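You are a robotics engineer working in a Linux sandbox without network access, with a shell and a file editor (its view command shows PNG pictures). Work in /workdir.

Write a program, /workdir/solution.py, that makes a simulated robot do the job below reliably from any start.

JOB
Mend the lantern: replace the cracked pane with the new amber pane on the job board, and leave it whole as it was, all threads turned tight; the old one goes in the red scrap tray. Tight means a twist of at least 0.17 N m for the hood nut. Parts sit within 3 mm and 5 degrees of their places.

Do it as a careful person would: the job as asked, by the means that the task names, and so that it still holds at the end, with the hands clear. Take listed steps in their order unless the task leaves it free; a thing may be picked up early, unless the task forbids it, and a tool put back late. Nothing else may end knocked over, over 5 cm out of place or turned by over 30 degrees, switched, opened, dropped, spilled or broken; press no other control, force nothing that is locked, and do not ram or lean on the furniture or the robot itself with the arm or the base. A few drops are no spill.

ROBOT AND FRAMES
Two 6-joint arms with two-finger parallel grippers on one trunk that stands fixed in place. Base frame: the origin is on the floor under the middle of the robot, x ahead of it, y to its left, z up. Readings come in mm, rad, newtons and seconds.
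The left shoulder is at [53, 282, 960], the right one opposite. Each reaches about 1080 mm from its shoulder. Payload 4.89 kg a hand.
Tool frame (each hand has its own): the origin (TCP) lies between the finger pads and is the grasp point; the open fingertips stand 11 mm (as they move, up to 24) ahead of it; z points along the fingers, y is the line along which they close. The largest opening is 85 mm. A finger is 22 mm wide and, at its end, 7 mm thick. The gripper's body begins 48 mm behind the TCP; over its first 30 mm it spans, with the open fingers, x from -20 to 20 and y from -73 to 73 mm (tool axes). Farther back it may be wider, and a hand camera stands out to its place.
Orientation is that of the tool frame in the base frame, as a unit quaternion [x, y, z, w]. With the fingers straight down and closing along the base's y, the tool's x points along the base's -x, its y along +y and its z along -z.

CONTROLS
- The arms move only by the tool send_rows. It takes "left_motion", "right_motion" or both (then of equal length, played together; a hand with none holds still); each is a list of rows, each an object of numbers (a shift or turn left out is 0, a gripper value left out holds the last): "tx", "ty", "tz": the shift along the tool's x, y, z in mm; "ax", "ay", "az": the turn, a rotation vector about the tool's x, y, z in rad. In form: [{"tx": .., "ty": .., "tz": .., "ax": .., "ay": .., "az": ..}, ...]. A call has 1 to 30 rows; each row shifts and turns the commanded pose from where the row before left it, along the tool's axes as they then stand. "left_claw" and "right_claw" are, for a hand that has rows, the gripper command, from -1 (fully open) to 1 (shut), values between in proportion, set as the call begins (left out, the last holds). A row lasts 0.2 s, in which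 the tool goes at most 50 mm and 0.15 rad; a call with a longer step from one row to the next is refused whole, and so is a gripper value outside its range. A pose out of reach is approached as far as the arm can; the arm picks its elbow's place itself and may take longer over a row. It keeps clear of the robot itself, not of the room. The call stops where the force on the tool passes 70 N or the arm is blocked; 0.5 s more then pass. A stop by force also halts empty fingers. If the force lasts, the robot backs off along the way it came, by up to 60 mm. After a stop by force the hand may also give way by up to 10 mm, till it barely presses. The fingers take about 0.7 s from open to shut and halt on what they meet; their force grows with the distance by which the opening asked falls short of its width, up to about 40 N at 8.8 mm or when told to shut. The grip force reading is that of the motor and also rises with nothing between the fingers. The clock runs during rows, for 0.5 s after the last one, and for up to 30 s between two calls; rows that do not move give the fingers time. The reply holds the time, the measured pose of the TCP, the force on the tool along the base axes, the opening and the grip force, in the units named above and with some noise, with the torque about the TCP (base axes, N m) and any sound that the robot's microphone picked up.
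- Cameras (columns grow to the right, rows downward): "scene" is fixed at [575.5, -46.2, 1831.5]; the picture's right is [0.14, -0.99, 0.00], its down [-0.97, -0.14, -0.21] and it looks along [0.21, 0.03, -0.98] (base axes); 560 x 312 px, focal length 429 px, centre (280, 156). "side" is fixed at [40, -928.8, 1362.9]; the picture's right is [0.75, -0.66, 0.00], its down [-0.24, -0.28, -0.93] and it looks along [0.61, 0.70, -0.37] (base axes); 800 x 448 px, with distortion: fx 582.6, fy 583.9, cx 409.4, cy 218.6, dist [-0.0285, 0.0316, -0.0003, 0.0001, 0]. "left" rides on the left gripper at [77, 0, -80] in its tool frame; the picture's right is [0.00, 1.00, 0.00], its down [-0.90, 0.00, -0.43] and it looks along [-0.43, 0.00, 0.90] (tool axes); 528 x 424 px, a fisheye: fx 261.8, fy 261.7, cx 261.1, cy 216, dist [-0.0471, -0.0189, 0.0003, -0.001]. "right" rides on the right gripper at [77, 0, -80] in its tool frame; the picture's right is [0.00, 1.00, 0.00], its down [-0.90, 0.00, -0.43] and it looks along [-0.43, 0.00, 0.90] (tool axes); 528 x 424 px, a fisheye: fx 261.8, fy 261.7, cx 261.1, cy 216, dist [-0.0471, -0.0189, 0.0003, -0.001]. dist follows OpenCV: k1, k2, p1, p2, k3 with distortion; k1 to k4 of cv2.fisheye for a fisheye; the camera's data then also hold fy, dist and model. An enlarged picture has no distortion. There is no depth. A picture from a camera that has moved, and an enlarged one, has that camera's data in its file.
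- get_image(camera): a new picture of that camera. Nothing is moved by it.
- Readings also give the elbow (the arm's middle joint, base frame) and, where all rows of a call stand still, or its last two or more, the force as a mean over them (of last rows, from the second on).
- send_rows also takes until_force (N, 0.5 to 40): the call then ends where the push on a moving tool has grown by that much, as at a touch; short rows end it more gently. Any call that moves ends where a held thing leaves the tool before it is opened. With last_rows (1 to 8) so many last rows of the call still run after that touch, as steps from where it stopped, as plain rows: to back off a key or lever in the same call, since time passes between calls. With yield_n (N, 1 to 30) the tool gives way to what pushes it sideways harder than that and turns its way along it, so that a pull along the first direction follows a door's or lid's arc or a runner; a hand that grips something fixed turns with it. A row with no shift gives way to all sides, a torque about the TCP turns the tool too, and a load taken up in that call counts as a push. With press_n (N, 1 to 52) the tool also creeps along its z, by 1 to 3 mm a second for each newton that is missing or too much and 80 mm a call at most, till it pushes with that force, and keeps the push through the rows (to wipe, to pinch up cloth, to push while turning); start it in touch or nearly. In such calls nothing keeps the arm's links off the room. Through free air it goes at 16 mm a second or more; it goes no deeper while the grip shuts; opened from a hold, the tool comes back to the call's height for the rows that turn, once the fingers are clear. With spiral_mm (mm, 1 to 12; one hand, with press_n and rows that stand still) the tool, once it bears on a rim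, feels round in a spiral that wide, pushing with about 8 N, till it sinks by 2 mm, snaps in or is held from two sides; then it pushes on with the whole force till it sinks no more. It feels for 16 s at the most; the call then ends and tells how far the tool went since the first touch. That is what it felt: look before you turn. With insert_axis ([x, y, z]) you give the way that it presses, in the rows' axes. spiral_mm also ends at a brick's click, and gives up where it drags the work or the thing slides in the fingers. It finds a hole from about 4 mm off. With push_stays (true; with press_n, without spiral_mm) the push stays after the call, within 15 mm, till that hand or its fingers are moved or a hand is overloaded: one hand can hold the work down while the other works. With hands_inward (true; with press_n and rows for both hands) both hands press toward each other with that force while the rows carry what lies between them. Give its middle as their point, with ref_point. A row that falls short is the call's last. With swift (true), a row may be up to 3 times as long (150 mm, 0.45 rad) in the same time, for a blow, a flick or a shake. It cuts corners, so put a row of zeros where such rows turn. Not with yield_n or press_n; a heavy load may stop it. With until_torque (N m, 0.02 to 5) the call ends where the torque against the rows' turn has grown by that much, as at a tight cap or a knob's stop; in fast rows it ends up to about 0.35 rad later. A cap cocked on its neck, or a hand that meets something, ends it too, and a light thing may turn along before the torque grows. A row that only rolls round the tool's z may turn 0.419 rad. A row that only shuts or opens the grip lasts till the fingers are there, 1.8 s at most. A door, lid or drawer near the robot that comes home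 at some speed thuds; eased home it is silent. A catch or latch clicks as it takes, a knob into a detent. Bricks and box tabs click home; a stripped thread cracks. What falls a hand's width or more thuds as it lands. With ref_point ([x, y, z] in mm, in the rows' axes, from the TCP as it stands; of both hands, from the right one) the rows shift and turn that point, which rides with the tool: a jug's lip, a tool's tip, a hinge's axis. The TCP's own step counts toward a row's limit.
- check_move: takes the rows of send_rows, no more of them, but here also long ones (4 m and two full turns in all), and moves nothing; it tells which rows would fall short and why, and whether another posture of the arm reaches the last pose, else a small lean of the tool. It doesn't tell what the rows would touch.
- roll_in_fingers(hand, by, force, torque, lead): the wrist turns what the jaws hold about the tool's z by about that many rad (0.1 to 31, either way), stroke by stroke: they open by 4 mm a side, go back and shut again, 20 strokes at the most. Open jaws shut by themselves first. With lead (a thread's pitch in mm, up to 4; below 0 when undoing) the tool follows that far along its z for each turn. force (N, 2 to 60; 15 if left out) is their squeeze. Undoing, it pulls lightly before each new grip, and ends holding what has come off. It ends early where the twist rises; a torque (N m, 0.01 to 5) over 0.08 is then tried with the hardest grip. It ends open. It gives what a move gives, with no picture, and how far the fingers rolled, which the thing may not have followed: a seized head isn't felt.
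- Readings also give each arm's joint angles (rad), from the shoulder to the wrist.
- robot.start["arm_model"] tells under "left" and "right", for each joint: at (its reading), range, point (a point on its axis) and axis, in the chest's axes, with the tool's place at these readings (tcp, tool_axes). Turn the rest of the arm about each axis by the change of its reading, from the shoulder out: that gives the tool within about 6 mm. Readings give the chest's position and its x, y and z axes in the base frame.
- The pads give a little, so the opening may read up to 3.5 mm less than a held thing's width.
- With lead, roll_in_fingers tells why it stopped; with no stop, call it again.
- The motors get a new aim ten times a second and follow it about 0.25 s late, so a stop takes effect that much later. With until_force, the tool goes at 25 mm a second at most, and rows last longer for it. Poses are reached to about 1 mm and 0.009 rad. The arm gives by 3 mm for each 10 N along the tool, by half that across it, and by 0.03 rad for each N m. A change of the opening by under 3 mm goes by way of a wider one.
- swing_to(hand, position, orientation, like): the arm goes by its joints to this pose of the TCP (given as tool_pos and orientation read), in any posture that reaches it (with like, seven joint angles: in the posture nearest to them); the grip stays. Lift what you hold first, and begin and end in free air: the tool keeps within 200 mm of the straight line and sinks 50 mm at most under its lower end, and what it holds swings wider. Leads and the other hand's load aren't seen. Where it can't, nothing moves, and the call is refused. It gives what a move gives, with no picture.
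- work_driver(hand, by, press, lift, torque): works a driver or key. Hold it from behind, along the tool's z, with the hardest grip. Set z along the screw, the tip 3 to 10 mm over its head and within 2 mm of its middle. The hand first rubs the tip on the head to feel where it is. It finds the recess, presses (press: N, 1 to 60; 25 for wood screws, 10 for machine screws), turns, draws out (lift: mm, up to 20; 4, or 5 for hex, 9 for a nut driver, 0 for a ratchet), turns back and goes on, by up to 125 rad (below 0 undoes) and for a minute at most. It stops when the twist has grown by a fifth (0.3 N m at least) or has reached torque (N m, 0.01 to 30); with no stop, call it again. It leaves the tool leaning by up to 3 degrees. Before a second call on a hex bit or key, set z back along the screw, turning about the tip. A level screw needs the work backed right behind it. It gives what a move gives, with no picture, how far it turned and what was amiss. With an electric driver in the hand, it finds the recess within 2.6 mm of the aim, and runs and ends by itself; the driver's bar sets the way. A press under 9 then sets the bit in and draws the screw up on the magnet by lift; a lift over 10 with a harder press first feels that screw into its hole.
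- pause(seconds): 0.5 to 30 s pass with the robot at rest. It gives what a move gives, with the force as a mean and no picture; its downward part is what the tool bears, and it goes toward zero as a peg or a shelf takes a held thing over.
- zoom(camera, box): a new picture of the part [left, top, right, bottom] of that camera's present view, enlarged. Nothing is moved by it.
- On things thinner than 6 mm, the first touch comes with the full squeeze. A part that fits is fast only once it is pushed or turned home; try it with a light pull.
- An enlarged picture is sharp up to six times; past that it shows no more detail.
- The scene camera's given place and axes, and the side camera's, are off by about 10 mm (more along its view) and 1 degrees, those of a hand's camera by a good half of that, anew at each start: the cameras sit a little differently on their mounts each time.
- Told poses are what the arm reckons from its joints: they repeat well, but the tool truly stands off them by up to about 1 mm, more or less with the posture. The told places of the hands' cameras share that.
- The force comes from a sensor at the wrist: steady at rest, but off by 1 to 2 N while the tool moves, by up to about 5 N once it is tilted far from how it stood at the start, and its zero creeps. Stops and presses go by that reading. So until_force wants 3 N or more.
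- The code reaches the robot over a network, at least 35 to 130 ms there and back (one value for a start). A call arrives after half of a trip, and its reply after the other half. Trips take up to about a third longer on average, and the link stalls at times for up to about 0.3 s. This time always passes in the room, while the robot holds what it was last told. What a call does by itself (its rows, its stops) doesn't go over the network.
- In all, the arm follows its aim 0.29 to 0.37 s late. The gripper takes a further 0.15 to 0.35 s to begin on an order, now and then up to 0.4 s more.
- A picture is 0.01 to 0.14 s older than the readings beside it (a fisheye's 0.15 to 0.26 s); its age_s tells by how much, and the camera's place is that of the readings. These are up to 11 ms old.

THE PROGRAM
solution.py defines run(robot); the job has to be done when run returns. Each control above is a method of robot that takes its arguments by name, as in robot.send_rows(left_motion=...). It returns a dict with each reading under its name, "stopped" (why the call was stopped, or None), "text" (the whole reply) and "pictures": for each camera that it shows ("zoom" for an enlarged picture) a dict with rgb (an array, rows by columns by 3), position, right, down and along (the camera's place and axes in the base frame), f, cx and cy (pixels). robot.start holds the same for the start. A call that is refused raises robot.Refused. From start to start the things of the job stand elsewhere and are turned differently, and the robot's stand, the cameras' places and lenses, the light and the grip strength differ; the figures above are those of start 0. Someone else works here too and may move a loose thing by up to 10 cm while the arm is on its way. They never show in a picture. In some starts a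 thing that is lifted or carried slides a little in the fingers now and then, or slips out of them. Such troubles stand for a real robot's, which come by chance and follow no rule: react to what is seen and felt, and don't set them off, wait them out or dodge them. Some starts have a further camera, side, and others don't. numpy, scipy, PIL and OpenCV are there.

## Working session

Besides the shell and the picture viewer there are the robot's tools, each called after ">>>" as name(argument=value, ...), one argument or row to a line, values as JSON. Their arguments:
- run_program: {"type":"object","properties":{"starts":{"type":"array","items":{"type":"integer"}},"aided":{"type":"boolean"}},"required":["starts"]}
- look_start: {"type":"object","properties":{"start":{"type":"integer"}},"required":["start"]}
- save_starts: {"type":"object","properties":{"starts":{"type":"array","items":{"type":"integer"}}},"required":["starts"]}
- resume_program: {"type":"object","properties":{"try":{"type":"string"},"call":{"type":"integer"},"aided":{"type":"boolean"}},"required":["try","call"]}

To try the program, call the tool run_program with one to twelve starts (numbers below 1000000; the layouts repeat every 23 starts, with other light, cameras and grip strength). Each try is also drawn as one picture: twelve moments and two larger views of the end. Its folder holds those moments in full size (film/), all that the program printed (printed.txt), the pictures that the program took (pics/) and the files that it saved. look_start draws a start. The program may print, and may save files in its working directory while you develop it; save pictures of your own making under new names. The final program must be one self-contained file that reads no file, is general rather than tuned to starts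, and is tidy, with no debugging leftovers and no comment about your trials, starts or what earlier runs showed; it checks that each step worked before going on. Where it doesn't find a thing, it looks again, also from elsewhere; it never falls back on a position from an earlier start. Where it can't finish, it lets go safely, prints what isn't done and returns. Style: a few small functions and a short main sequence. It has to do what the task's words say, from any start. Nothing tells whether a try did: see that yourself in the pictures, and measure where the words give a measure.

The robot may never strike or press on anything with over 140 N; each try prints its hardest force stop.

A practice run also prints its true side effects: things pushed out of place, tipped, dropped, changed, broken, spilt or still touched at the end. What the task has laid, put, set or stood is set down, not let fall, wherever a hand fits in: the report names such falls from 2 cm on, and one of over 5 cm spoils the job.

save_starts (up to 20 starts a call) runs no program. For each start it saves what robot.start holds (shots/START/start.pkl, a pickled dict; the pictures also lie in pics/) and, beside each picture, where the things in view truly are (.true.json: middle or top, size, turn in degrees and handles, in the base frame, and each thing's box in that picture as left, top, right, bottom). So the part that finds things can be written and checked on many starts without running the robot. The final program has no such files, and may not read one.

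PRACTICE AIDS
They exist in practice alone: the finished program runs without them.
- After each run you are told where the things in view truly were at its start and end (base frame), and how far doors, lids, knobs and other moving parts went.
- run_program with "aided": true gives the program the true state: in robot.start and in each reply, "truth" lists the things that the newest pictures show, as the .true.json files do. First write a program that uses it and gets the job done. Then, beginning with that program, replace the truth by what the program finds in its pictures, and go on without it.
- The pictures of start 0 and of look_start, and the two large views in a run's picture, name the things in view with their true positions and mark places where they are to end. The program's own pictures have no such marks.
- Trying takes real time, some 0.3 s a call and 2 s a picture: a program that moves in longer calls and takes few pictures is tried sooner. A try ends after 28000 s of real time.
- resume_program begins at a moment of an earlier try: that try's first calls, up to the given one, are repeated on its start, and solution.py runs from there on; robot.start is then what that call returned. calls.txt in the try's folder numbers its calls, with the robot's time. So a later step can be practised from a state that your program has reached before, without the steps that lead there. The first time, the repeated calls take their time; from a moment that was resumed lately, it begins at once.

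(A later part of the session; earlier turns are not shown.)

```bash
cd /workdir; df -h . | tail -1; mkdir -p src; cat > src/motion.py <<'E'
import numpy as np
import cv2
from scipy.spatial.transform import Rotation

DEG = np.pi / 180
GRIP_AHEAD = 18.0


class Trouble(Exception):
    """A step did not work."""


class Dropped(Trouble):
    """The held part has left the fingers."""


def pose(xyz=(0, 0, 0), turn=(0, 0, 0)):
    T = np.eye(4)
    T[:3, :3], T[:3, 3] = Rotation.from_rotvec(turn).as_matrix(), xyz
    return T


def spin(angle):
    return pose(turn=(0, 0, angle))


def lifted(T, height):
    return pose((0, 0, height)) @ T


def inv(T):
    return np.linalg.inv(T)


def apply(T, points):
    return np.asarray(points, float) @ T[:3, :3].T + T[:3, 3]


def rotvec(T):
    return Rotation.from_matrix(T[:3, :3]).as_rotvec()


def yaw_of(T):
    return np.arctan2(T[1, 0], T[0, 0])


def hand_pose(point, yaw, lean=0.0):
    """Tool pose with the fingers' ends at a point, leaning about the line along which they close."""
    return pose(point, (0, 0, yaw)) @ pose(turn=(0, np.pi - lean, 0)) @ pose((0, 0, -GRIP_AHEAD))


def line(start, end, step=45.0):
    shift, turn = end[:3, 3] - start[:3, 3], rotvec(inv(start) @ end)
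    n = int(max(np.linalg.norm(shift) / step, np.linalg.norm(turn) / 0.14)) + 1
    return [pose(shift * k / n) @ start @ pose(turn=turn * k / n) for k in range(1, n + 1)]


def arc(start, centre, angle, rise=0.0, step=0.28):
    """Poses that turn about the upright axis through a point."""
    n = int(abs(angle) / step) + 1
    return [pose(centre + (0, 0, rise * k / n), (0, 0, angle * k / n)) @ pose(-centre) @ start
            for k in range(1, n + 1)]


class Arm:
    def __init__(self, robot, name):
        self.robot, self.name, self.reply = robot, name, robot.start
        self.side = 1 if name == 'left' else -1
        self.shoulder = np.array([60.0, 420.0 * self.side, 960.0])
        self.aim = self.tool
        self.holding = None

    def read(self, key):
        return np.array(self.reply[f'{self.name}_{key}'], float)

    @property
    def tool(self):
        return pose(self.read('tool_pos'), Rotation.from_quat(self.read('orientation')).as_rotvec())

    def heading(self, point):
        """Direction of the arm's plane when its wrist is over a point."""
        x, y = (point - self.shoulder)[:2]
        return np.arctan2(y, x) + self.side * np.arcsin(134 / np.hypot(x, y))

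    def spare_reach(self, T):
        """By how many mm the arm is short of being stretched at a tool pose."""
        wrist = apply(T, (0, 0, -242))
        plane = spin(self.heading(wrist))
        link = np.cross(T[:3, 2], plane[:3, 1])
        x, _, z = apply(inv(plane), wrist - 100 * link / np.linalg.norm(link) - self.shoulder)
        return 817 - np.hypot(x, z)

    def follow(self, poses, opening=None, still=0, **options):
        """Go through tool poses; tells whether the robot stopped on the way."""
        poses = list(poses) + [poses[-1]] * still
        if opening is not None:
            options[f'{self.name}_claw'] = 1 - opening / 42.5
        for first in range(0, len(poses), 30):
            rows = []
            for T in poses[first:first + 30]:
                step = inv(self.aim) @ T
                shift, turn = step[:3, 3].round(1), rotvec(step).round(3)
                if abs(shift).max() < 0.15 and abs(turn).max() < 0.0015:
                    shift, turn = np.zeros(3), np.zeros(3)
                rows.append(dict(zip(('tx', 'ty', 'tz', 'ax', 'ay', 'az'), map(float, (*shift, *turn)))))
                self.aim = self.aim @ pose(shift, turn)
            self.reply = self.robot.send_rows(**{f'{self.name}_motion': rows}, **options)
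            log_call(self, options)
            if self.reply['stopped']:
                self.aim = self.tool
                break
        if self.holding and self.read('opening') < self.holding - 3.5:
            self.holding = None
            raise Dropped('a part slipped out of the fingers')
        return bool(self.reply['stopped'])

    def move(self, T, **options):
        if self.follow(line(self.aim, T), **options):
            raise Trouble(f'the {self.name} arm was stopped: {self.reply["stopped"]}')

    def feel(self, T, force=4.0, step=5.0):
        """Go slowly to a pose; tells whether the hand met something."""
        return self.follow(line(self.aim, T, step), until_force=force)

    def travel(self, T, height, opening=None):
        """Up to a height, across, and down to a pose."""
        up = lifted(self.aim, max(0, height - self.aim[2, 3]))
        over = lifted(T, max(0, height - T[2, 3]))
        corners = [self.aim, up, over, T]
        poses = [p for a, b in zip(corners, corners[1:]) for p in line(a, b) + [b]]
        if self.follow(poses, opening, still=1):
            raise Trouble(f'the {self.name} arm was stopped: {self.reply["stopped"]}')

    def grip(self, width):
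        self.follow([self.aim], opening=0)
        self.holding = width if abs(self.read('opening') - width + 0.5) < 2.5 else None
        return bool(self.holding)

    def release(self, opening):
        self.holding = None
        self.follow([self.aim], opening=opening)

    def least_lean(self, yaw, *points):
        for lean in np.arange(0, 31, 5) * DEG:
            if min(self.spare_reach(hand_pose(p, yaw, lean)) for p in points) > 12:
                return lean
        raise Trouble(f'out of the {self.name} arm\'s reach')
E
cat > src/dbg.py <<'E'
import pickle as _pk
_LOG = open('log.txt', 'w')
_DATA = open('data.pkl', 'wb')
np.set_printoptions(suppress=True, precision=2, linewidth=200)
def log(*a):
    print(*a, file=_LOG, flush=True)
def log_call(arm, options):
    r = arm.reply
    extra = [l[:170] for l in r['text'].split('\n') if not l.startswith(('left', 'right', 't:', 'chest'))]
    log(f"  {arm.name[0]} t={r['t']}", arm.read('tool_pos'), 'e', (arm.tool - arm.aim)[:3, 3].round(1), 'F', arm.read('wrist_force').round(1), 'Tz', arm.read('ft_torque')[2], 'op', arm.read('opening'), arm.read('gripper_force'), {k[-6:]: round(v, 2) for k, v in options.items()} or '', extra or '')
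def keep(tag, arm, reply, **more):
    for cam, p in reply['pictures'].items():
        q = dict(p); q['png'] = cv2.imencode('.png', q.pop('rgb'))[1].tobytes()
        _pk.dump(dict(tag=tag, cam=cam, pic=q, arm=arm.name, tool=arm.tool, opening=float(arm.read('opening')), truth=reply.get('truth'), t=arm.reply['t'], **more), _DATA)
        _DATA.flush()
E
cat > src/aided.py <<'E'
def box_of(arm, point, size):
    c = apply(inv(arm.tool), point) - [77, 0, -80]
    v = np.array([[0, 1, 0], [-0.9026, 0, -0.4305], [-0.4305, 0, 0.9026]]) @ c
    th = np.arctan2(np.hypot(*v[:2]), v[2]); r = 261.8 * th * (1 - 0.0471 * th**2 - 0.0189 * th**4)
    u = np.clip(np.array([261.1, 216]) + r * v[:2] / np.hypot(*v[:2]), size / 2, [528 - size / 2, 424 - size / 2])
    return [int(x) for x in (*(u - size / 2), *(u + size / 2))]

def true_pose(reply, name, near):
    T = [t for t in reply['truth'] if t['name'] == name]
    if not T: return None
    mid = lambda t: np.array(t.get('centre', t.get('top')))
    t = min(T, key=lambda t: np.linalg.norm(mid(t) - near))
    z = t['foot_top_z'][0] if 'centre' in t else mid(t)[2] - 4
    log('   truth', name, mid(t), t['yaw'], t.get('tilt'))
    return pose((*mid(t)[:2], z), (0, 0, (t['yaw'] + 90) * DEG))

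def see(arm, tag, name=None, near=None, zooms=()):
    r = arm.robot.get_image(camera=arm.name); keep(tag, arm, r)
    for point, size in zooms:
        keep(tag + '_zoom', arm, arm.robot.zoom(camera=arm.name, box=box_of(arm, point, size)))
    return true_pose(r, name, near) if name else r

def frame_pose(reply, near):
    """from the side panes and the back pane"""
    P = [t for t in reply['truth'] if t['name'] == 'amber pane' and abs(t['centre'][2] - 828) < 2]
    out = []
    for t in P:
        yaw = ((t['yaw'] + 45) % 90 - 45) * DEG
        c = np.array(t['centre'])[:2]
        cands = [c - apply(spin(yaw), o)[:2] for o in ([(0, 50, 0), (0, -50, 0)] if abs(t['yaw']) < 45 else [(50, 0, 0), (-50, 0, 0)])]
        out.append([*min(cands, key=lambda q: np.linalg.norm(q - near[:2, 3])), yaw])
    if not out: return near
    x, y, yaw = np.mean(out, 0)
    log('   frame', x, y, yaw / DEG)
    return pose((x, y, 755), (0, 0, yaw))

def rest(arm):
    arm.travel(hand_pose((540, 340 * arm.side, 1060), 0), 1020)

def nut_plan(arm, centre):
    for lean, half in ((0, 150), (12, 65), (16, 60), (22, 50), (28, 40)):
        yaw = arm.heading(centre) - arm.side * (0.15 if lean else 0)
        ends = [hand_pose(centre + (0, 0, 22), yaw + s * half * DEG, lean * DEG) for s in (-1, 1)]
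        if min(map(arm.spare_reach, ends + [hand_pose(centre + (0, 0, 70), yaw, lean * DEG)])) > 10:
            return yaw, lean * DEG, half * DEG
    raise Trouble('nut out of reach')

def set_down(arm, T, opening, tag):
    arm.travel(lifted(T, 12), arm.aim[2, 3])
    see(arm, tag + '_held_low')
    arm.feel(lifted(T, -8), 3, 2.5)
    arm.release(opening)

def take_nut(arm, where, spot):
    yaw, lean, half = nut_plan(arm, where)
    arm.travel(hand_pose(where + (0, 0, 70), yaw, lean), 990, 38)
    N = see(arm, 'nut_on', 'hood nut', where + (0, 0, 7), [(where + (0, 0, 14), 90)])
    c = N[:3, 3] + (0, 0, 7.8 + 11 * np.sin(lean))
    arm.move(hand_pose(c + (0, 0, 25), yaw, lean))
    arm.feel(hand_pose(c, yaw, lean))
    step = 0.28 if lean else 0.41
    back = half
    for k in range(int(8 * np.pi / half)):
        arm.follow([arm.aim] + arc(arm.aim, c, -back, 0, step), 34, swift=True)
        arm.follow([arm.aim] + arc(arm.aim, c, 2 * half, half / np.pi, step), 0, still=1, swift=True)
        z, low = arm.tool[2, 3], arm.aim
        arm.move(lifted(low, 2.5), still=2)
        if arm.tool[2, 3] - z > 1.3: break
        back = 2 * half
        arm.move(low) if False else arm.follow([low])
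    arm.holding = 25
    arm.feel(lifted(arm.aim, 10), 4)
    arm.follow(arc(arm.aim, c, -half, 10, step), swift=True)
    arm.move(lifted(arm.aim, 35), still=2)
    see(arm, 'nut_held', 'hood nut', apply(arm.tool, (0, 0, 18)), [(apply(arm.tool, (0, 0, 15)), 100)])
    set_down(arm, hand_pose(spot + (0, 0, 7.8 + 11 * np.sin(lean)), yaw, lean), 40, 'nut')

def pick(arm, tag, name, P, point, yaw, lean, width, zooms=(), rise=70):
    for attempt in range(3):
        arm.travel(hand_pose(apply(P, point) + (0, 0, rise), yaw_of(P) + yaw, lean), 990, 70)
        Q = see(arm, tag, name, apply(P, point) * (1, 1, 1), [(apply(P, z), s) for z, s in zooms])
        if name == 'hood nut': Q = pose(Q[:3, 3])
        far = np.linalg.norm((Q - P)[:3, 3]) > 10
        P = Q
        if far: log('MOVED', tag); continue
        G = hand_pose(apply(P, point), yaw_of(P) + yaw, lean)
        arm.move(lifted(G, 30), opening=width + 20)
        if arm.feel(G): log('BUMP', tag)
        if arm.grip(width): return inv(arm.tool) @ P
        log('MISSED', tag); arm.release(70)
    raise Trouble('no grip on ' + tag)

def fit_on(arm, tag, name, held, F, local, clear, depth, zooms=()):
    """carry the held part over its place on the frame and lower it"""
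    goal = lambda: F @ local @ inv(held)
    arm.travel(lifted(goal(), clear), goal()[2, 3] + clear)
    r = see(arm, tag + '_over', zooms=[(apply(F, z), s) for z, s in zooms])
    F = frame_pose(r, F)
    P = true_pose(r, name, apply(arm.tool @ held, (0, 0, 20)))
    log('   in-hand shift', (P - arm.tool @ held)[:3, 3])
    if name != 'hood nut' or True:
        held = inv(arm.tool) @ pose((P - arm.tool @ held)[:3, 3] * (np.abs((P - arm.tool @ held)[:3, 3]) > 1)) @ arm.tool @ held
    for dx, dy in ((0, 0), (1, 0), (-1, 0), (0, 1), (0, -1), (1, 1), (-1, -1), (1, -1), (-1, 1)):
        G = pose((dx, dy, 0)) @ goal()
        arm.move(lifted(G, depth + 4), still=2)
        if (dx, dy) == (0, 0): see(arm, tag + '_near', zooms=[(apply(F, z), s) for z, s in zooms[:1]])
        arm.feel(lifted(G, depth - 8), 4, 2)
        if not arm.reply['stopped']: arm.feel(lifted(G, -5), 5)
        gap = arm.tool[2, 3] - G[2, 3]
        log('   gap', tag, gap)
        if gap < 2.5: return F
        arm.move(lifted(arm.aim, depth + 4 - gap))
    raise Trouble(tag + ' does not go home')

def lay_pane(arm, held, tray):
    """foot at one end of the tray, then lower the top edge on a finger"""
    along = apply(spin(yaw_of(tray)), (0, arm.side, 0))
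    tip = 25 * DEG
    P = tray @ spin(-arm.side * np.pi / 2 * -1) @ pose((-68, 0, 4)) @ pose(turn=(0, tip, 0)) 
    return P

def run(robot):
    left, right = Arm(robot, 'left'), Arm(robot, 'right')
    try:
        job(robot, left, right)
    except Trouble as e:
        print('TROUBLE', e, left.reply['t'], right.reply['t'])
        keep('end', left, robot.get_image(camera='scene'))

def job(robot, left, right):
    rest(right)
    left.travel(hand_pose((720, 60, 1090), 0), 1000, 85)
    r = see(left, 'overview')
    H = true_pose(r, 'lantern hood', np.array([825, 0, 920]))
    F = lifted(H, -142)
    for arm in (left, right):
        s = arm.side
        if arm is right:
            arm.travel(hand_pose((720, -160, 1090), 0), 1000, 85); see(arm, 'overview')
        for point, yaw, lean in (((-85, 30 * s, 250), 0, 0), ((-85, 30 * s, 250), 80, 0), ((-85, 30 * s, 250), -80, 0), ((-110, 0, 160), 0, 30), ((0, 120 * s, 190), -70 * s, 25)):
            arm.travel(hand_pose(apply(F, point), yaw * DEG, lean * DEG), 990 if lean == 25 else 0)
            r = see(arm, 'calib')
        F = lifted(true_pose(r, 'lantern hood', np.array([825, 0, 920])), -142)
        rest(arm)
    y = F[1, 3]
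    tray, spare = pose((845, y - 290, 755)), pose((865, y + 200, 755))
    studs = [np.array([-50., 50, 146]), np.array([50., -50, 146])]
    arms = [max((left, right), key=lambda a: a.spare_reach(hand_pose(apply(F, s), 0)) - 5 * a.side) for s in studs]
    spots = [np.array([690, y + 10, 755.]), np.array([690, y - 80, 755.])]
    for k in (1, 0):
        log('== nut', k); take_nut(arms[k], apply(F, studs[k]), spots[k])
        if arms[k] is right: rest(right)
    log('== hood')
    hood_lean = left.least_lean(0, apply(F, (0, 0, 215)))
    hood_at, keeper_at = pose((710, y + 150, 755)), pose((710, y + 310, 755))
    held = pick(left, 'hood_on', 'lantern hood', lifted(F, 142), (0, 0, 43), 0, max(hood_lean, 10 * DEG), 24, rise=45)
    left.feel(lifted(left.aim, 14), 8); left.move(lifted(left.aim, 14), still=2)
    see(left, 'hood_held', 'lantern hood', F[:3, 3])
    set_down(left, hood_at @ inv(held), 45, 'hood')
    log('== keeper')
    held = pick(left, 'keeper_on', 'brass keeper', lifted(F, 132), (0, 50, 7.5), 0, 0, 20, rise=55)
    left.feel(lifted(left.aim, 24), 8); left.move(lifted(left.aim, 12), still=2)
    see(left, 'keeper_held', 'brass keeper', F[:3, 3])
    set_down(left, keeper_at @ inv(held), 40, 'keeper')
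    rest(left)
    log('== cracked')
    slot = pose((-50, 0, 16))
    lean = right.least_lean(90 * DEG, apply(F @ slot, (0, 0, 260)))
    held = pick(right, 'cracked_on', 'cracked pane', F @ slot, (0, 0, 104), 90 * DEG, lean, 4, [((0, 50, 130), 70), ((0, -50, 130), 70)])
    right.feel(lifted(right.aim, 30), 8); right.move(lifted(right.aim, 120), still=2)
    see(right, 'cracked_held', 'cracked pane', F[:3, 3])
    tip = 25 * DEG
    lying = lambda: tray @ spin(-90 * DEG) @ pose((-70, 0, 5)) @ pose(turn=(0, tip, 0))
    right.travel(lifted(lying(), 60) @ inv(held), right.aim[2, 3] - 20)
    tray = see(right, 'tray', 'red scrap tray', tray[:3, 3])
    right.move(lifted(lying(), 10) @ inv(held))
    right.feel(lifted(lying(), -10) @ inv(held), 3, 2.5)
    right.release(50)
    out = lying()[:3, :3] @ pose(turn=(0, -tip, 0))[:3, :3] @ (1, 0, 0)
    end = lambda a: 115 * (out * np.sin(a) + np.array([0, 0, np.cos(a)]))
    start = right.aim
    right.follow([pose(end(a) - end(tip) - 22 * out * np.cos(tip) * (a - tip) / (55 * DEG) + np.array([0, 0, 22 * np.sin(tip)]) * (a - tip) / (55 * DEG)) @ start for a in np.linspace(tip, 80 * DEG, 20)[1:]], until_force=5)
    see(right, 'laid', 'cracked pane', tray[:3, 3])
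    right.feel(pose(out * 12) @ right.aim, 4, 3)
    see(right, 'laid', 'cracked pane', tray[:3, 3])
    right.move(lifted(right.aim, 80), still=2)
    see(right, 'laid', 'cracked pane', tray[:3, 3])
    rest(right)
    log('== new pane')
    lean = left.least_lean(-90 * DEG, apply(F @ slot, (0, 0, 260)), apply(spare, (0, 0, 275)))
    held = pick(left, 'spare', 'amber pane', spare, (0, 0, 104), -90 * DEG, lean, 4, [((0, 0, 80), 200)])
    left.feel(lifted(left.aim, 22), 8)
    F = fit_on(left, 'pane', 'amber pane', held, F, slot, 150, 116, [((-50, 45, 160), 120), ((50, -50, 145), 60)])
    left.release(30)
    log('== keeper back')
    left.travel(hand_pose(apply(F, (-30, 30, 220)), 0), 990, 85); see(left, 'frame_bare', zooms=[(apply(F, s), 60) for s in studs])
    held = pick(left, 'keeper_parked', 'brass keeper', keeper_at, (0, 50, 7.5), 0, 0, 20)
    F = fit_on(left, 'keeper', 'brass keeper', held, F, pose((0, 0, 132)), 40, 19)
    left.release(40)
    log('== hood back')
    left.travel(hand_pose(apply(F, (-10, 0, 220)), 0, max(hood_lean, 10 * DEG)), 990, 85); see(left, 'frame_keeper', zooms=[(apply(F, s), 60) for s in studs])
    held = pick(left, 'hood_parked', 'lantern hood', hood_at, (0, 0, 43), 0, max(hood_lean, 10 * DEG), 24, rise=45)
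    F = fit_on(left, 'hood', 'lantern hood', held, F, pose((0, 0, 142)), 28, 9)
    left.release(45)
    for k in (0, 1):
        log('== nut back', k)
        arm = arms[k]
        if arm is right: rest(left)
        yaw, lean, half = nut_plan(arm, apply(F, studs[k]))
        step = 0.28 if lean else 0.41
        held = pick(arm, 'nut_parked', 'hood nut', pose(spots[k]), (0, 0, 7.8 + 11 * np.sin(lean)), yaw, lean, 25, [((0, 0, 14), 90)])
        arm.travel(pose(apply(F, studs[k]) + (0, 0, 45)) @ inv(held), 990)
        r = see(arm, 'nut_over', zooms=[(apply(F, studs[k]), 60), (apply(arm.tool, (0, 0, 15)), 100)])
        F = frame_pose(r, F)
        N = true_pose(r, 'hood nut', apply(arm.tool, (0, 0, 18)))
        log('   in-hand shift', (N - arm.tool @ held)[:3, 3])
        c = apply(F, studs[k])
        arm.move(pose(c + (0, 0, 14)) @ inv(held))
        arm.follow(arc(arm.aim, c, half, -4, step), swift=True, still=2)
        arm.feel(lifted(arm.aim, -12), 3, 1.5)
        log('   touch gap', (arm.tool @ held)[2, 3] - c[2])
        arm.move(lifted(arm.aim, -1))
        arm.follow(arc(arm.aim, c, -2 * half, -half / np.pi, step), swift=True, still=2)
        z, low = arm.tool[2, 3], arm.aim
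        arm.move(lifted(low, 3.5), still=2)
        log('   pull rise', arm.tool[2, 3] - z)
        if arm.tool[2, 3] - z > 1.3: raise Trouble('thread did not catch')
        arm.move(lifted(low, 1))
        arm.holding = None
        for n in range(int(7 * np.pi / half)):
            arm.follow([arm.aim] + arc(arm.aim, c, 2 * half, 0, step), 34, swift=True)
            if arm.follow([arm.aim] + arc(arm.aim, c, -2 * half, -half / np.pi, 0.28), 0, swift=True, until_torque=0.12): break
        arm.release(34)
        arm.move(hand_pose(apply(arm.aim, (0, 0, 18)), yaw + 0.3, lean), still=2)
        zero = arm.read('ft_torque')[2]
        arm.grip(25)
        T = []
        for n in range(14):
            arm.follow(arc(arm.aim, c, -0.04))
            T.append(arm.read('ft_torque')[2] - zero)
            if T[-1] > 0.28: break
        print('twist', k, np.round(T, 2), 'grip', arm.read('gripper_force'))
        arm.release(34)
        arm.move(lifted(arm.aim, 60), still=2)
        see(arm, 'done', 'hood nut', c)
    rest(left); rest(right)
E
cat src/motion.py src/dbg.py src/aided.py > solution.py
```

```text
/dev/vda        252G  1.7G   80G   2% /
```

>>> run_program(
  starts=[2],
  aided=true,
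)

```text
start 2: the program ran to its end; ended at 399 s after 216 calls; force stops 0; side effects: none; picture: runs/015_start2/film.png
truly, at the start (base frame, mm): amber pane middle [865.0, 200.0, 812.0], turned -90.0 degrees; amber pane middle [825.0, -50.0, 828.0], turned 0.0 degrees; amber pane middle [825.0, 50.0, 828.0], turned 0.0 degrees; brass keeper middle [825.0, 0.0, 892.0], turned -90.0 degrees; lantern hood middle [825.0, 0.0, 923.0], turned -90.0 degrees; hood nut middle [775.0, 50.0, 908.0], turned -90.0 degrees; hood nut middle [875.0, -50.0, 908.0], turned -90.0 degrees; cracked pane middle [775.0, 0.0, 828.0], turned -90.0 degrees; red scrap tray top [845.0, -290.0, 759.0], turned -90.0 degrees
truly, at the end (base frame, mm): amber pane middle [775.0, -1.0, 828.0], turned -90.0 degrees; amber pane middle [825.0, -50.0, 828.0], turned 0.0 degrees; amber pane middle [875.0, 0.0, 828.0], turned -90.0 degrees; amber pane middle [825.0, 50.0, 828.0], turned 0.0 degrees; brass keeper middle [826.0, 0.0, 892.0], turned -90.0 degrees; lantern hood middle [711.0, 151.0, 781.0], turned -90.0 degrees; hood nut middle [690.0, 10.0, 762.0], turned 178.0 degrees; hood nut middle [689.0, -79.0, 762.0], turned -33.0 degrees; cracked pane middle [844.0, -266.0, 761.0], turned 178.0 degrees; red scrap tray top [845.0, -289.0, 759.0], turned -90.0 degrees; lantern frame middle [824.0, 0.0, 830.0], turned -90.0 degrees; job board middle [795.0, 0.0, 755.0], turned -90.0 degrees; scrap tray middle [845.0, -289.0, 770.0], turned -90.0 degrees
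TROUBLE a part slipped out of the fingers 399.3 330.9
```

```bash
cd /workdir; d=$(ls -d runs/* | tail -1); ls $d; grep -v "^  [lr] t" $d/log.txt | tr '\n' ';' | cut -c1-3500; echo; tail -5 $d/log.txt
```

```text
calls.txt
data.pkl
film
film.png
log.txt
pics
printed.txt
solution.py
   truth lantern hood [825.   0. 923.] -90.0 0;   truth lantern hood [825.   0. 923.] -90.0 0;   truth lantern hood [825.   0. 923.] -90.0 0;== nut 1;   truth hood nut [875. -50. 908.] -90.0 0;   truth hood nut [875. -50. 970.] -32.0 0;== nut 0;   truth hood nut [775.  50. 908.] -90.0 0;   truth hood nut [775.  50. 970.] 178.0 0;== hood;   truth lantern hood [825.   0. 923.] -90.0 0;   truth lantern hood [825.   0. 952.] -90.0 0;== keeper;   truth brass keeper [825.   0. 892.] -90.0 0;   truth brass keeper [825.   0. 928.] -90.0 0;== cracked;   truth cracked pane [775.   0. 828.] -90.0 0;   truth cracked pane [774.   1. 978.] -90.0 0;   truth red scrap tray [ 845. -290.  759.] -90.0 None;   truth cracked pane [ 844. -266.  761.] 178.0 90;   truth cracked pane [ 844. -266.  761.] 178.0 90;   truth cracked pane [ 844. -266.  761.] 178.0 90;== new pane;   truth amber pane [865. 200. 812.] -90.0 0;   frame 825.0 0.0 0.0;   truth amber pane [773.  -1. 977.] -90.0 0;   in-hand shift [-1.17  0.03 -0.2 ];   gap pane 0.0016558032699549585;== keeper back;   truth brass keeper [709. 310. 760.] -90.0 0;   frame 825.0 -0.25 0.0;   truth brass keeper [825.   1. 932.] -90.0 0;   in-hand shift [-0.15  1.09 -0.3 ];   gap keeper 16.495622116031655;   gap keeper -0.10437788396836822;== hood back;   truth lantern hood [711. 149. 781.] -90.0 0;

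   truth lantern hood [711. 149. 781.] -90.0 0
  l t=393.5 [708.9 149.6 846.1] e [1.  0.6 0.3] F [ 0.5  0.  -0.1] Tz 0.0 op 43.9 0.0 {'t_claw': -0.04} 
  l t=395.5 [709.  149.6 815.7] e [ 1.1  0.6 -0. ] F [ 0.2 -0.2 -0.2] Tz 0.03 op 43.9 0.0 {'_force': 4.0} 
  l t=397.4 [708.3 150.  816. ] e [0.4 1.  0.3] F [ 0.5 -1.   0.1] Tz 0.06 op 23.7 41.0 {'t_claw': 1.0} 
  l t=399.3 [711.6 144.6 987.7] e [-110.7  143.9    1.7] F [ 0.  -0.2  0.1] Tz -0.01 op 0.0 32.9  ['stopped in row 7 (left hand): the held thing left the tool; the commanded pose is now the measured one']
```

```bash
cd /workdir; ls; ls src runs; cat src/motion.py; cat src/dbg.py
```

```text
e1.py
e10.py
e11.py
e2.py
e3.py
e4.py
e5.py
e6.py
e7.py
e8.py
e9.py
lib.py
mk.sh
mont.py
pics
runs
shots
solution.py
src
start0
summ.py
v
runs:
003_start0
004_start0
005_start0
006_start0
007_start1
008_start1
009_start1
010_start1
011_start1
012_start1
013_start1
014_start1
015_start2

src:
aided.py
dbg.py
motion.py
import numpy as np
import cv2
from scipy.spatial.transform import Rotation

DEG = np.pi / 180
GRIP_AHEAD = 18.0


class Trouble(Exception):
    """A step did not work."""


class Dropped(Trouble):
    """The held part has left the fingers."""


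def pose(xyz=(0, 0, 0), turn=(0, 0, 0)):
    T = np.eye(4)
    T[:3, :3], T[:3, 3] = Rotation.from_rotvec(turn).as_matrix(), xyz
    return T


def spin(angle):
    return pose(turn=(0, 0, angle))


def lifted(T, height):
    return pose((0, 0, height)) @ T


def inv(T):
    return np.linalg.inv(T)


def apply(T, points):
    return np.asarray(points, float) @ T[:3, :3].T + T[:3, 3]


def rotvec(T):
    return Rotation.from_matrix(T[:3, :3]).as_rotvec()


def yaw_of(T):
    return np.arctan2(T[1, 0], T[0, 0])


def hand_pose(point, yaw, lean=0.0):
    """Tool pose with the fingers' ends at a point, leaning about the line along which they close."""
    return pose(point, (0, 0, yaw)) @ pose(turn=(0, np.pi - lean, 0)) @ pose((0, 0, -GRIP_AHEAD))


def line(start, end, step=45.0):
    shift, turn = end[:3, 3] - start[:3, 3], rotvec(inv(start) @ end)
    n = int(max(np.linalg.norm(shift) / step, np.linalg.norm(turn) / 0.14)) + 1
    return [pose(shift * k / n) @ start @ pose(turn=turn * k / n) for k in range(1, n + 1)]


def arc(start, centre, angle, rise=0.0, step=0.28):
    """Poses that turn about the upright axis through a point."""
    n = int(abs(angle) / step) + 1
    return [pose(centre + (0, 0, rise * k / n), (0, 0, angle * k / n)) @ pose(-centre) @ start
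            for k in range(1, n + 1)]


class Arm:
    def __init__(self, robot, name):
        self.robot, self.name, self.reply = robot, name, robot.start
        self.side = 1 if name == 'left' else -1
        self.shoulder = np.array([60.0, 420.0 * self.side, 960.0])
        self.aim = self.tool
        self.holding = None

    def read(self, key):
        return np.array(self.reply[f'{self.name}_{key}'], float)

    @property
    def tool(self):
        return pose(self.read('tool_pos'), Rotation.from_quat(self.read('orientation')).as_rotvec())

    def heading(self, point):
        """Direction of the arm's plane when its wrist is over a point."""
        x, y = (point - self.shoulder)[:2]
        return np.arctan2(y, x) + self.side * np.arcsin(134 / np.hypot(x, y))

    def spare_reach(self, T):
        """By how many mm the arm is short of being stretched at a tool pose."""
        wrist = apply(T, (0, 0, -242))
        plane = spin(self.heading(wrist))
        link = np.cross(T[:3, 2], plane[:3, 1])
        x, _, z = apply(inv(plane), wrist - 100 * link / np.linalg.norm(link) - self.shoulder)
        return 817 - np.hypot(x, z)

    def follow(self, poses, opening=None, still=0, **options):
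        """Go through tool poses; tells whether the robot stopped on the way."""
        poses = list(poses) + [poses[-1]] * still
        if opening is not None:
            options[f'{self.name}_claw'] = 1 - opening / 42.5
        for first in range(0, len(poses), 30):
            rows = []
            for T in poses[first:first + 30]:
                step = inv(self.aim) @ T
                shift, turn = step[:3, 3].round(1), rotvec(step).round(3)
                if abs(shift).max() < 0.15 and abs(turn).max() < 0.0015:
                    shift, turn = np.zeros(3), np.zeros(3)
                rows.append(dict(zip(('tx', 'ty', 'tz', 'ax', 'ay', 'az'), map(float, (*shift, *turn)))))
                self.aim = self.aim @ pose(shift, turn)
            self.reply = self.robot.send_rows(**{f'{self.name}_motion': rows}, **options)
            log_call(self, options)
            if self.reply['stopped']:
                self.aim = self.tool
                break
        if self.holding and self.read('opening') < self.holding - 3.5:
            self.holding = None
            raise Dropped('a part slipped out of the fingers')
        return bool(self.reply['stopped'])

    def move(self, T, **options):
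        if self.follow(line(self.aim, T), **options):
            raise Trouble(f'the {self.name} arm was stopped: {self.reply["stopped"]}')

    def feel(self, T, force=4.0, step=5.0):
        """Go slowly to a pose; tells whether the hand met something."""
        return self.follow(line(self.aim, T, step), until_force=force)

    def travel(self, T, height, opening=None):
        """Up to a height, across, and down to a pose."""
        up = lifted(self.aim, max(0, height - self.aim[2, 3]))
        over = lifted(T, max(0, height - T[2, 3]))
        corners = [self.aim, up, over, T]
        poses = [p for a, b in zip(corners, corners[1:]) for p in line(a, b) + [b]]
        if self.follow(poses, opening, still=1):
            raise Trouble(f'the {self.name} arm was stopped: {self.reply["stopped"]}')

    def grip(self, width):
        self.follow([self.aim], opening=0)
        self.holding = width if abs(self.read('opening') - width + 0.5) < 2.5 else None
        return bool(self.holding)

    def release(self, opening):
        self.holding = None
        self.follow([self.aim], opening=opening)

    def least_lean(self, yaw, *points):
        for lean in np.arange(0, 31, 5) * DEG:
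            if min(self.spare_reach(hand_pose(p, yaw, lean)) for p in points) > 12:
                return lean
        raise Trouble(f'out of the {self.name} arm\'s reach')
import pickle as _pk
_LOG = open('log.txt', 'w')
_DATA = open('data.pkl', 'wb')
np.set_printoptions(suppress=True, precision=2, linewidth=200)
def log(*a):
    print(*a, file=_LOG, flush=True)
def log_call(arm, options):
    r = arm.reply
    extra = [l[:170] for l in r['text'].split('\n') if not l.startswith(('left', 'right', 't:', 'chest'))]
    log(f"  {arm.name[0]} t={r['t']}", arm.read('tool_pos'), 'e', (arm.tool - arm.aim)[:3, 3].round(1), 'F', arm.read('wrist_force').round(1), 'Tz', arm.read('ft_torque')[2], 'op', arm.read('opening'), arm.read('gripper_force'), {k[-6:]: round(v, 2) for k, v in options.items()} or '', extra or '')
def keep(tag, arm, reply, **more):
    for cam, p in reply['pictures'].items():
        q = dict(p); q['png'] = cv2.imencode('.png', q.pop('rgb'))[1].tobytes()
        _pk.dump(dict(tag=tag, cam=cam, pic=q, arm=arm.name, tool=arm.tool, opening=float(arm.read('opening')), truth=reply.get('truth'), t=arm.reply['t'], **more), _DATA)
        _DATA.flush()
```

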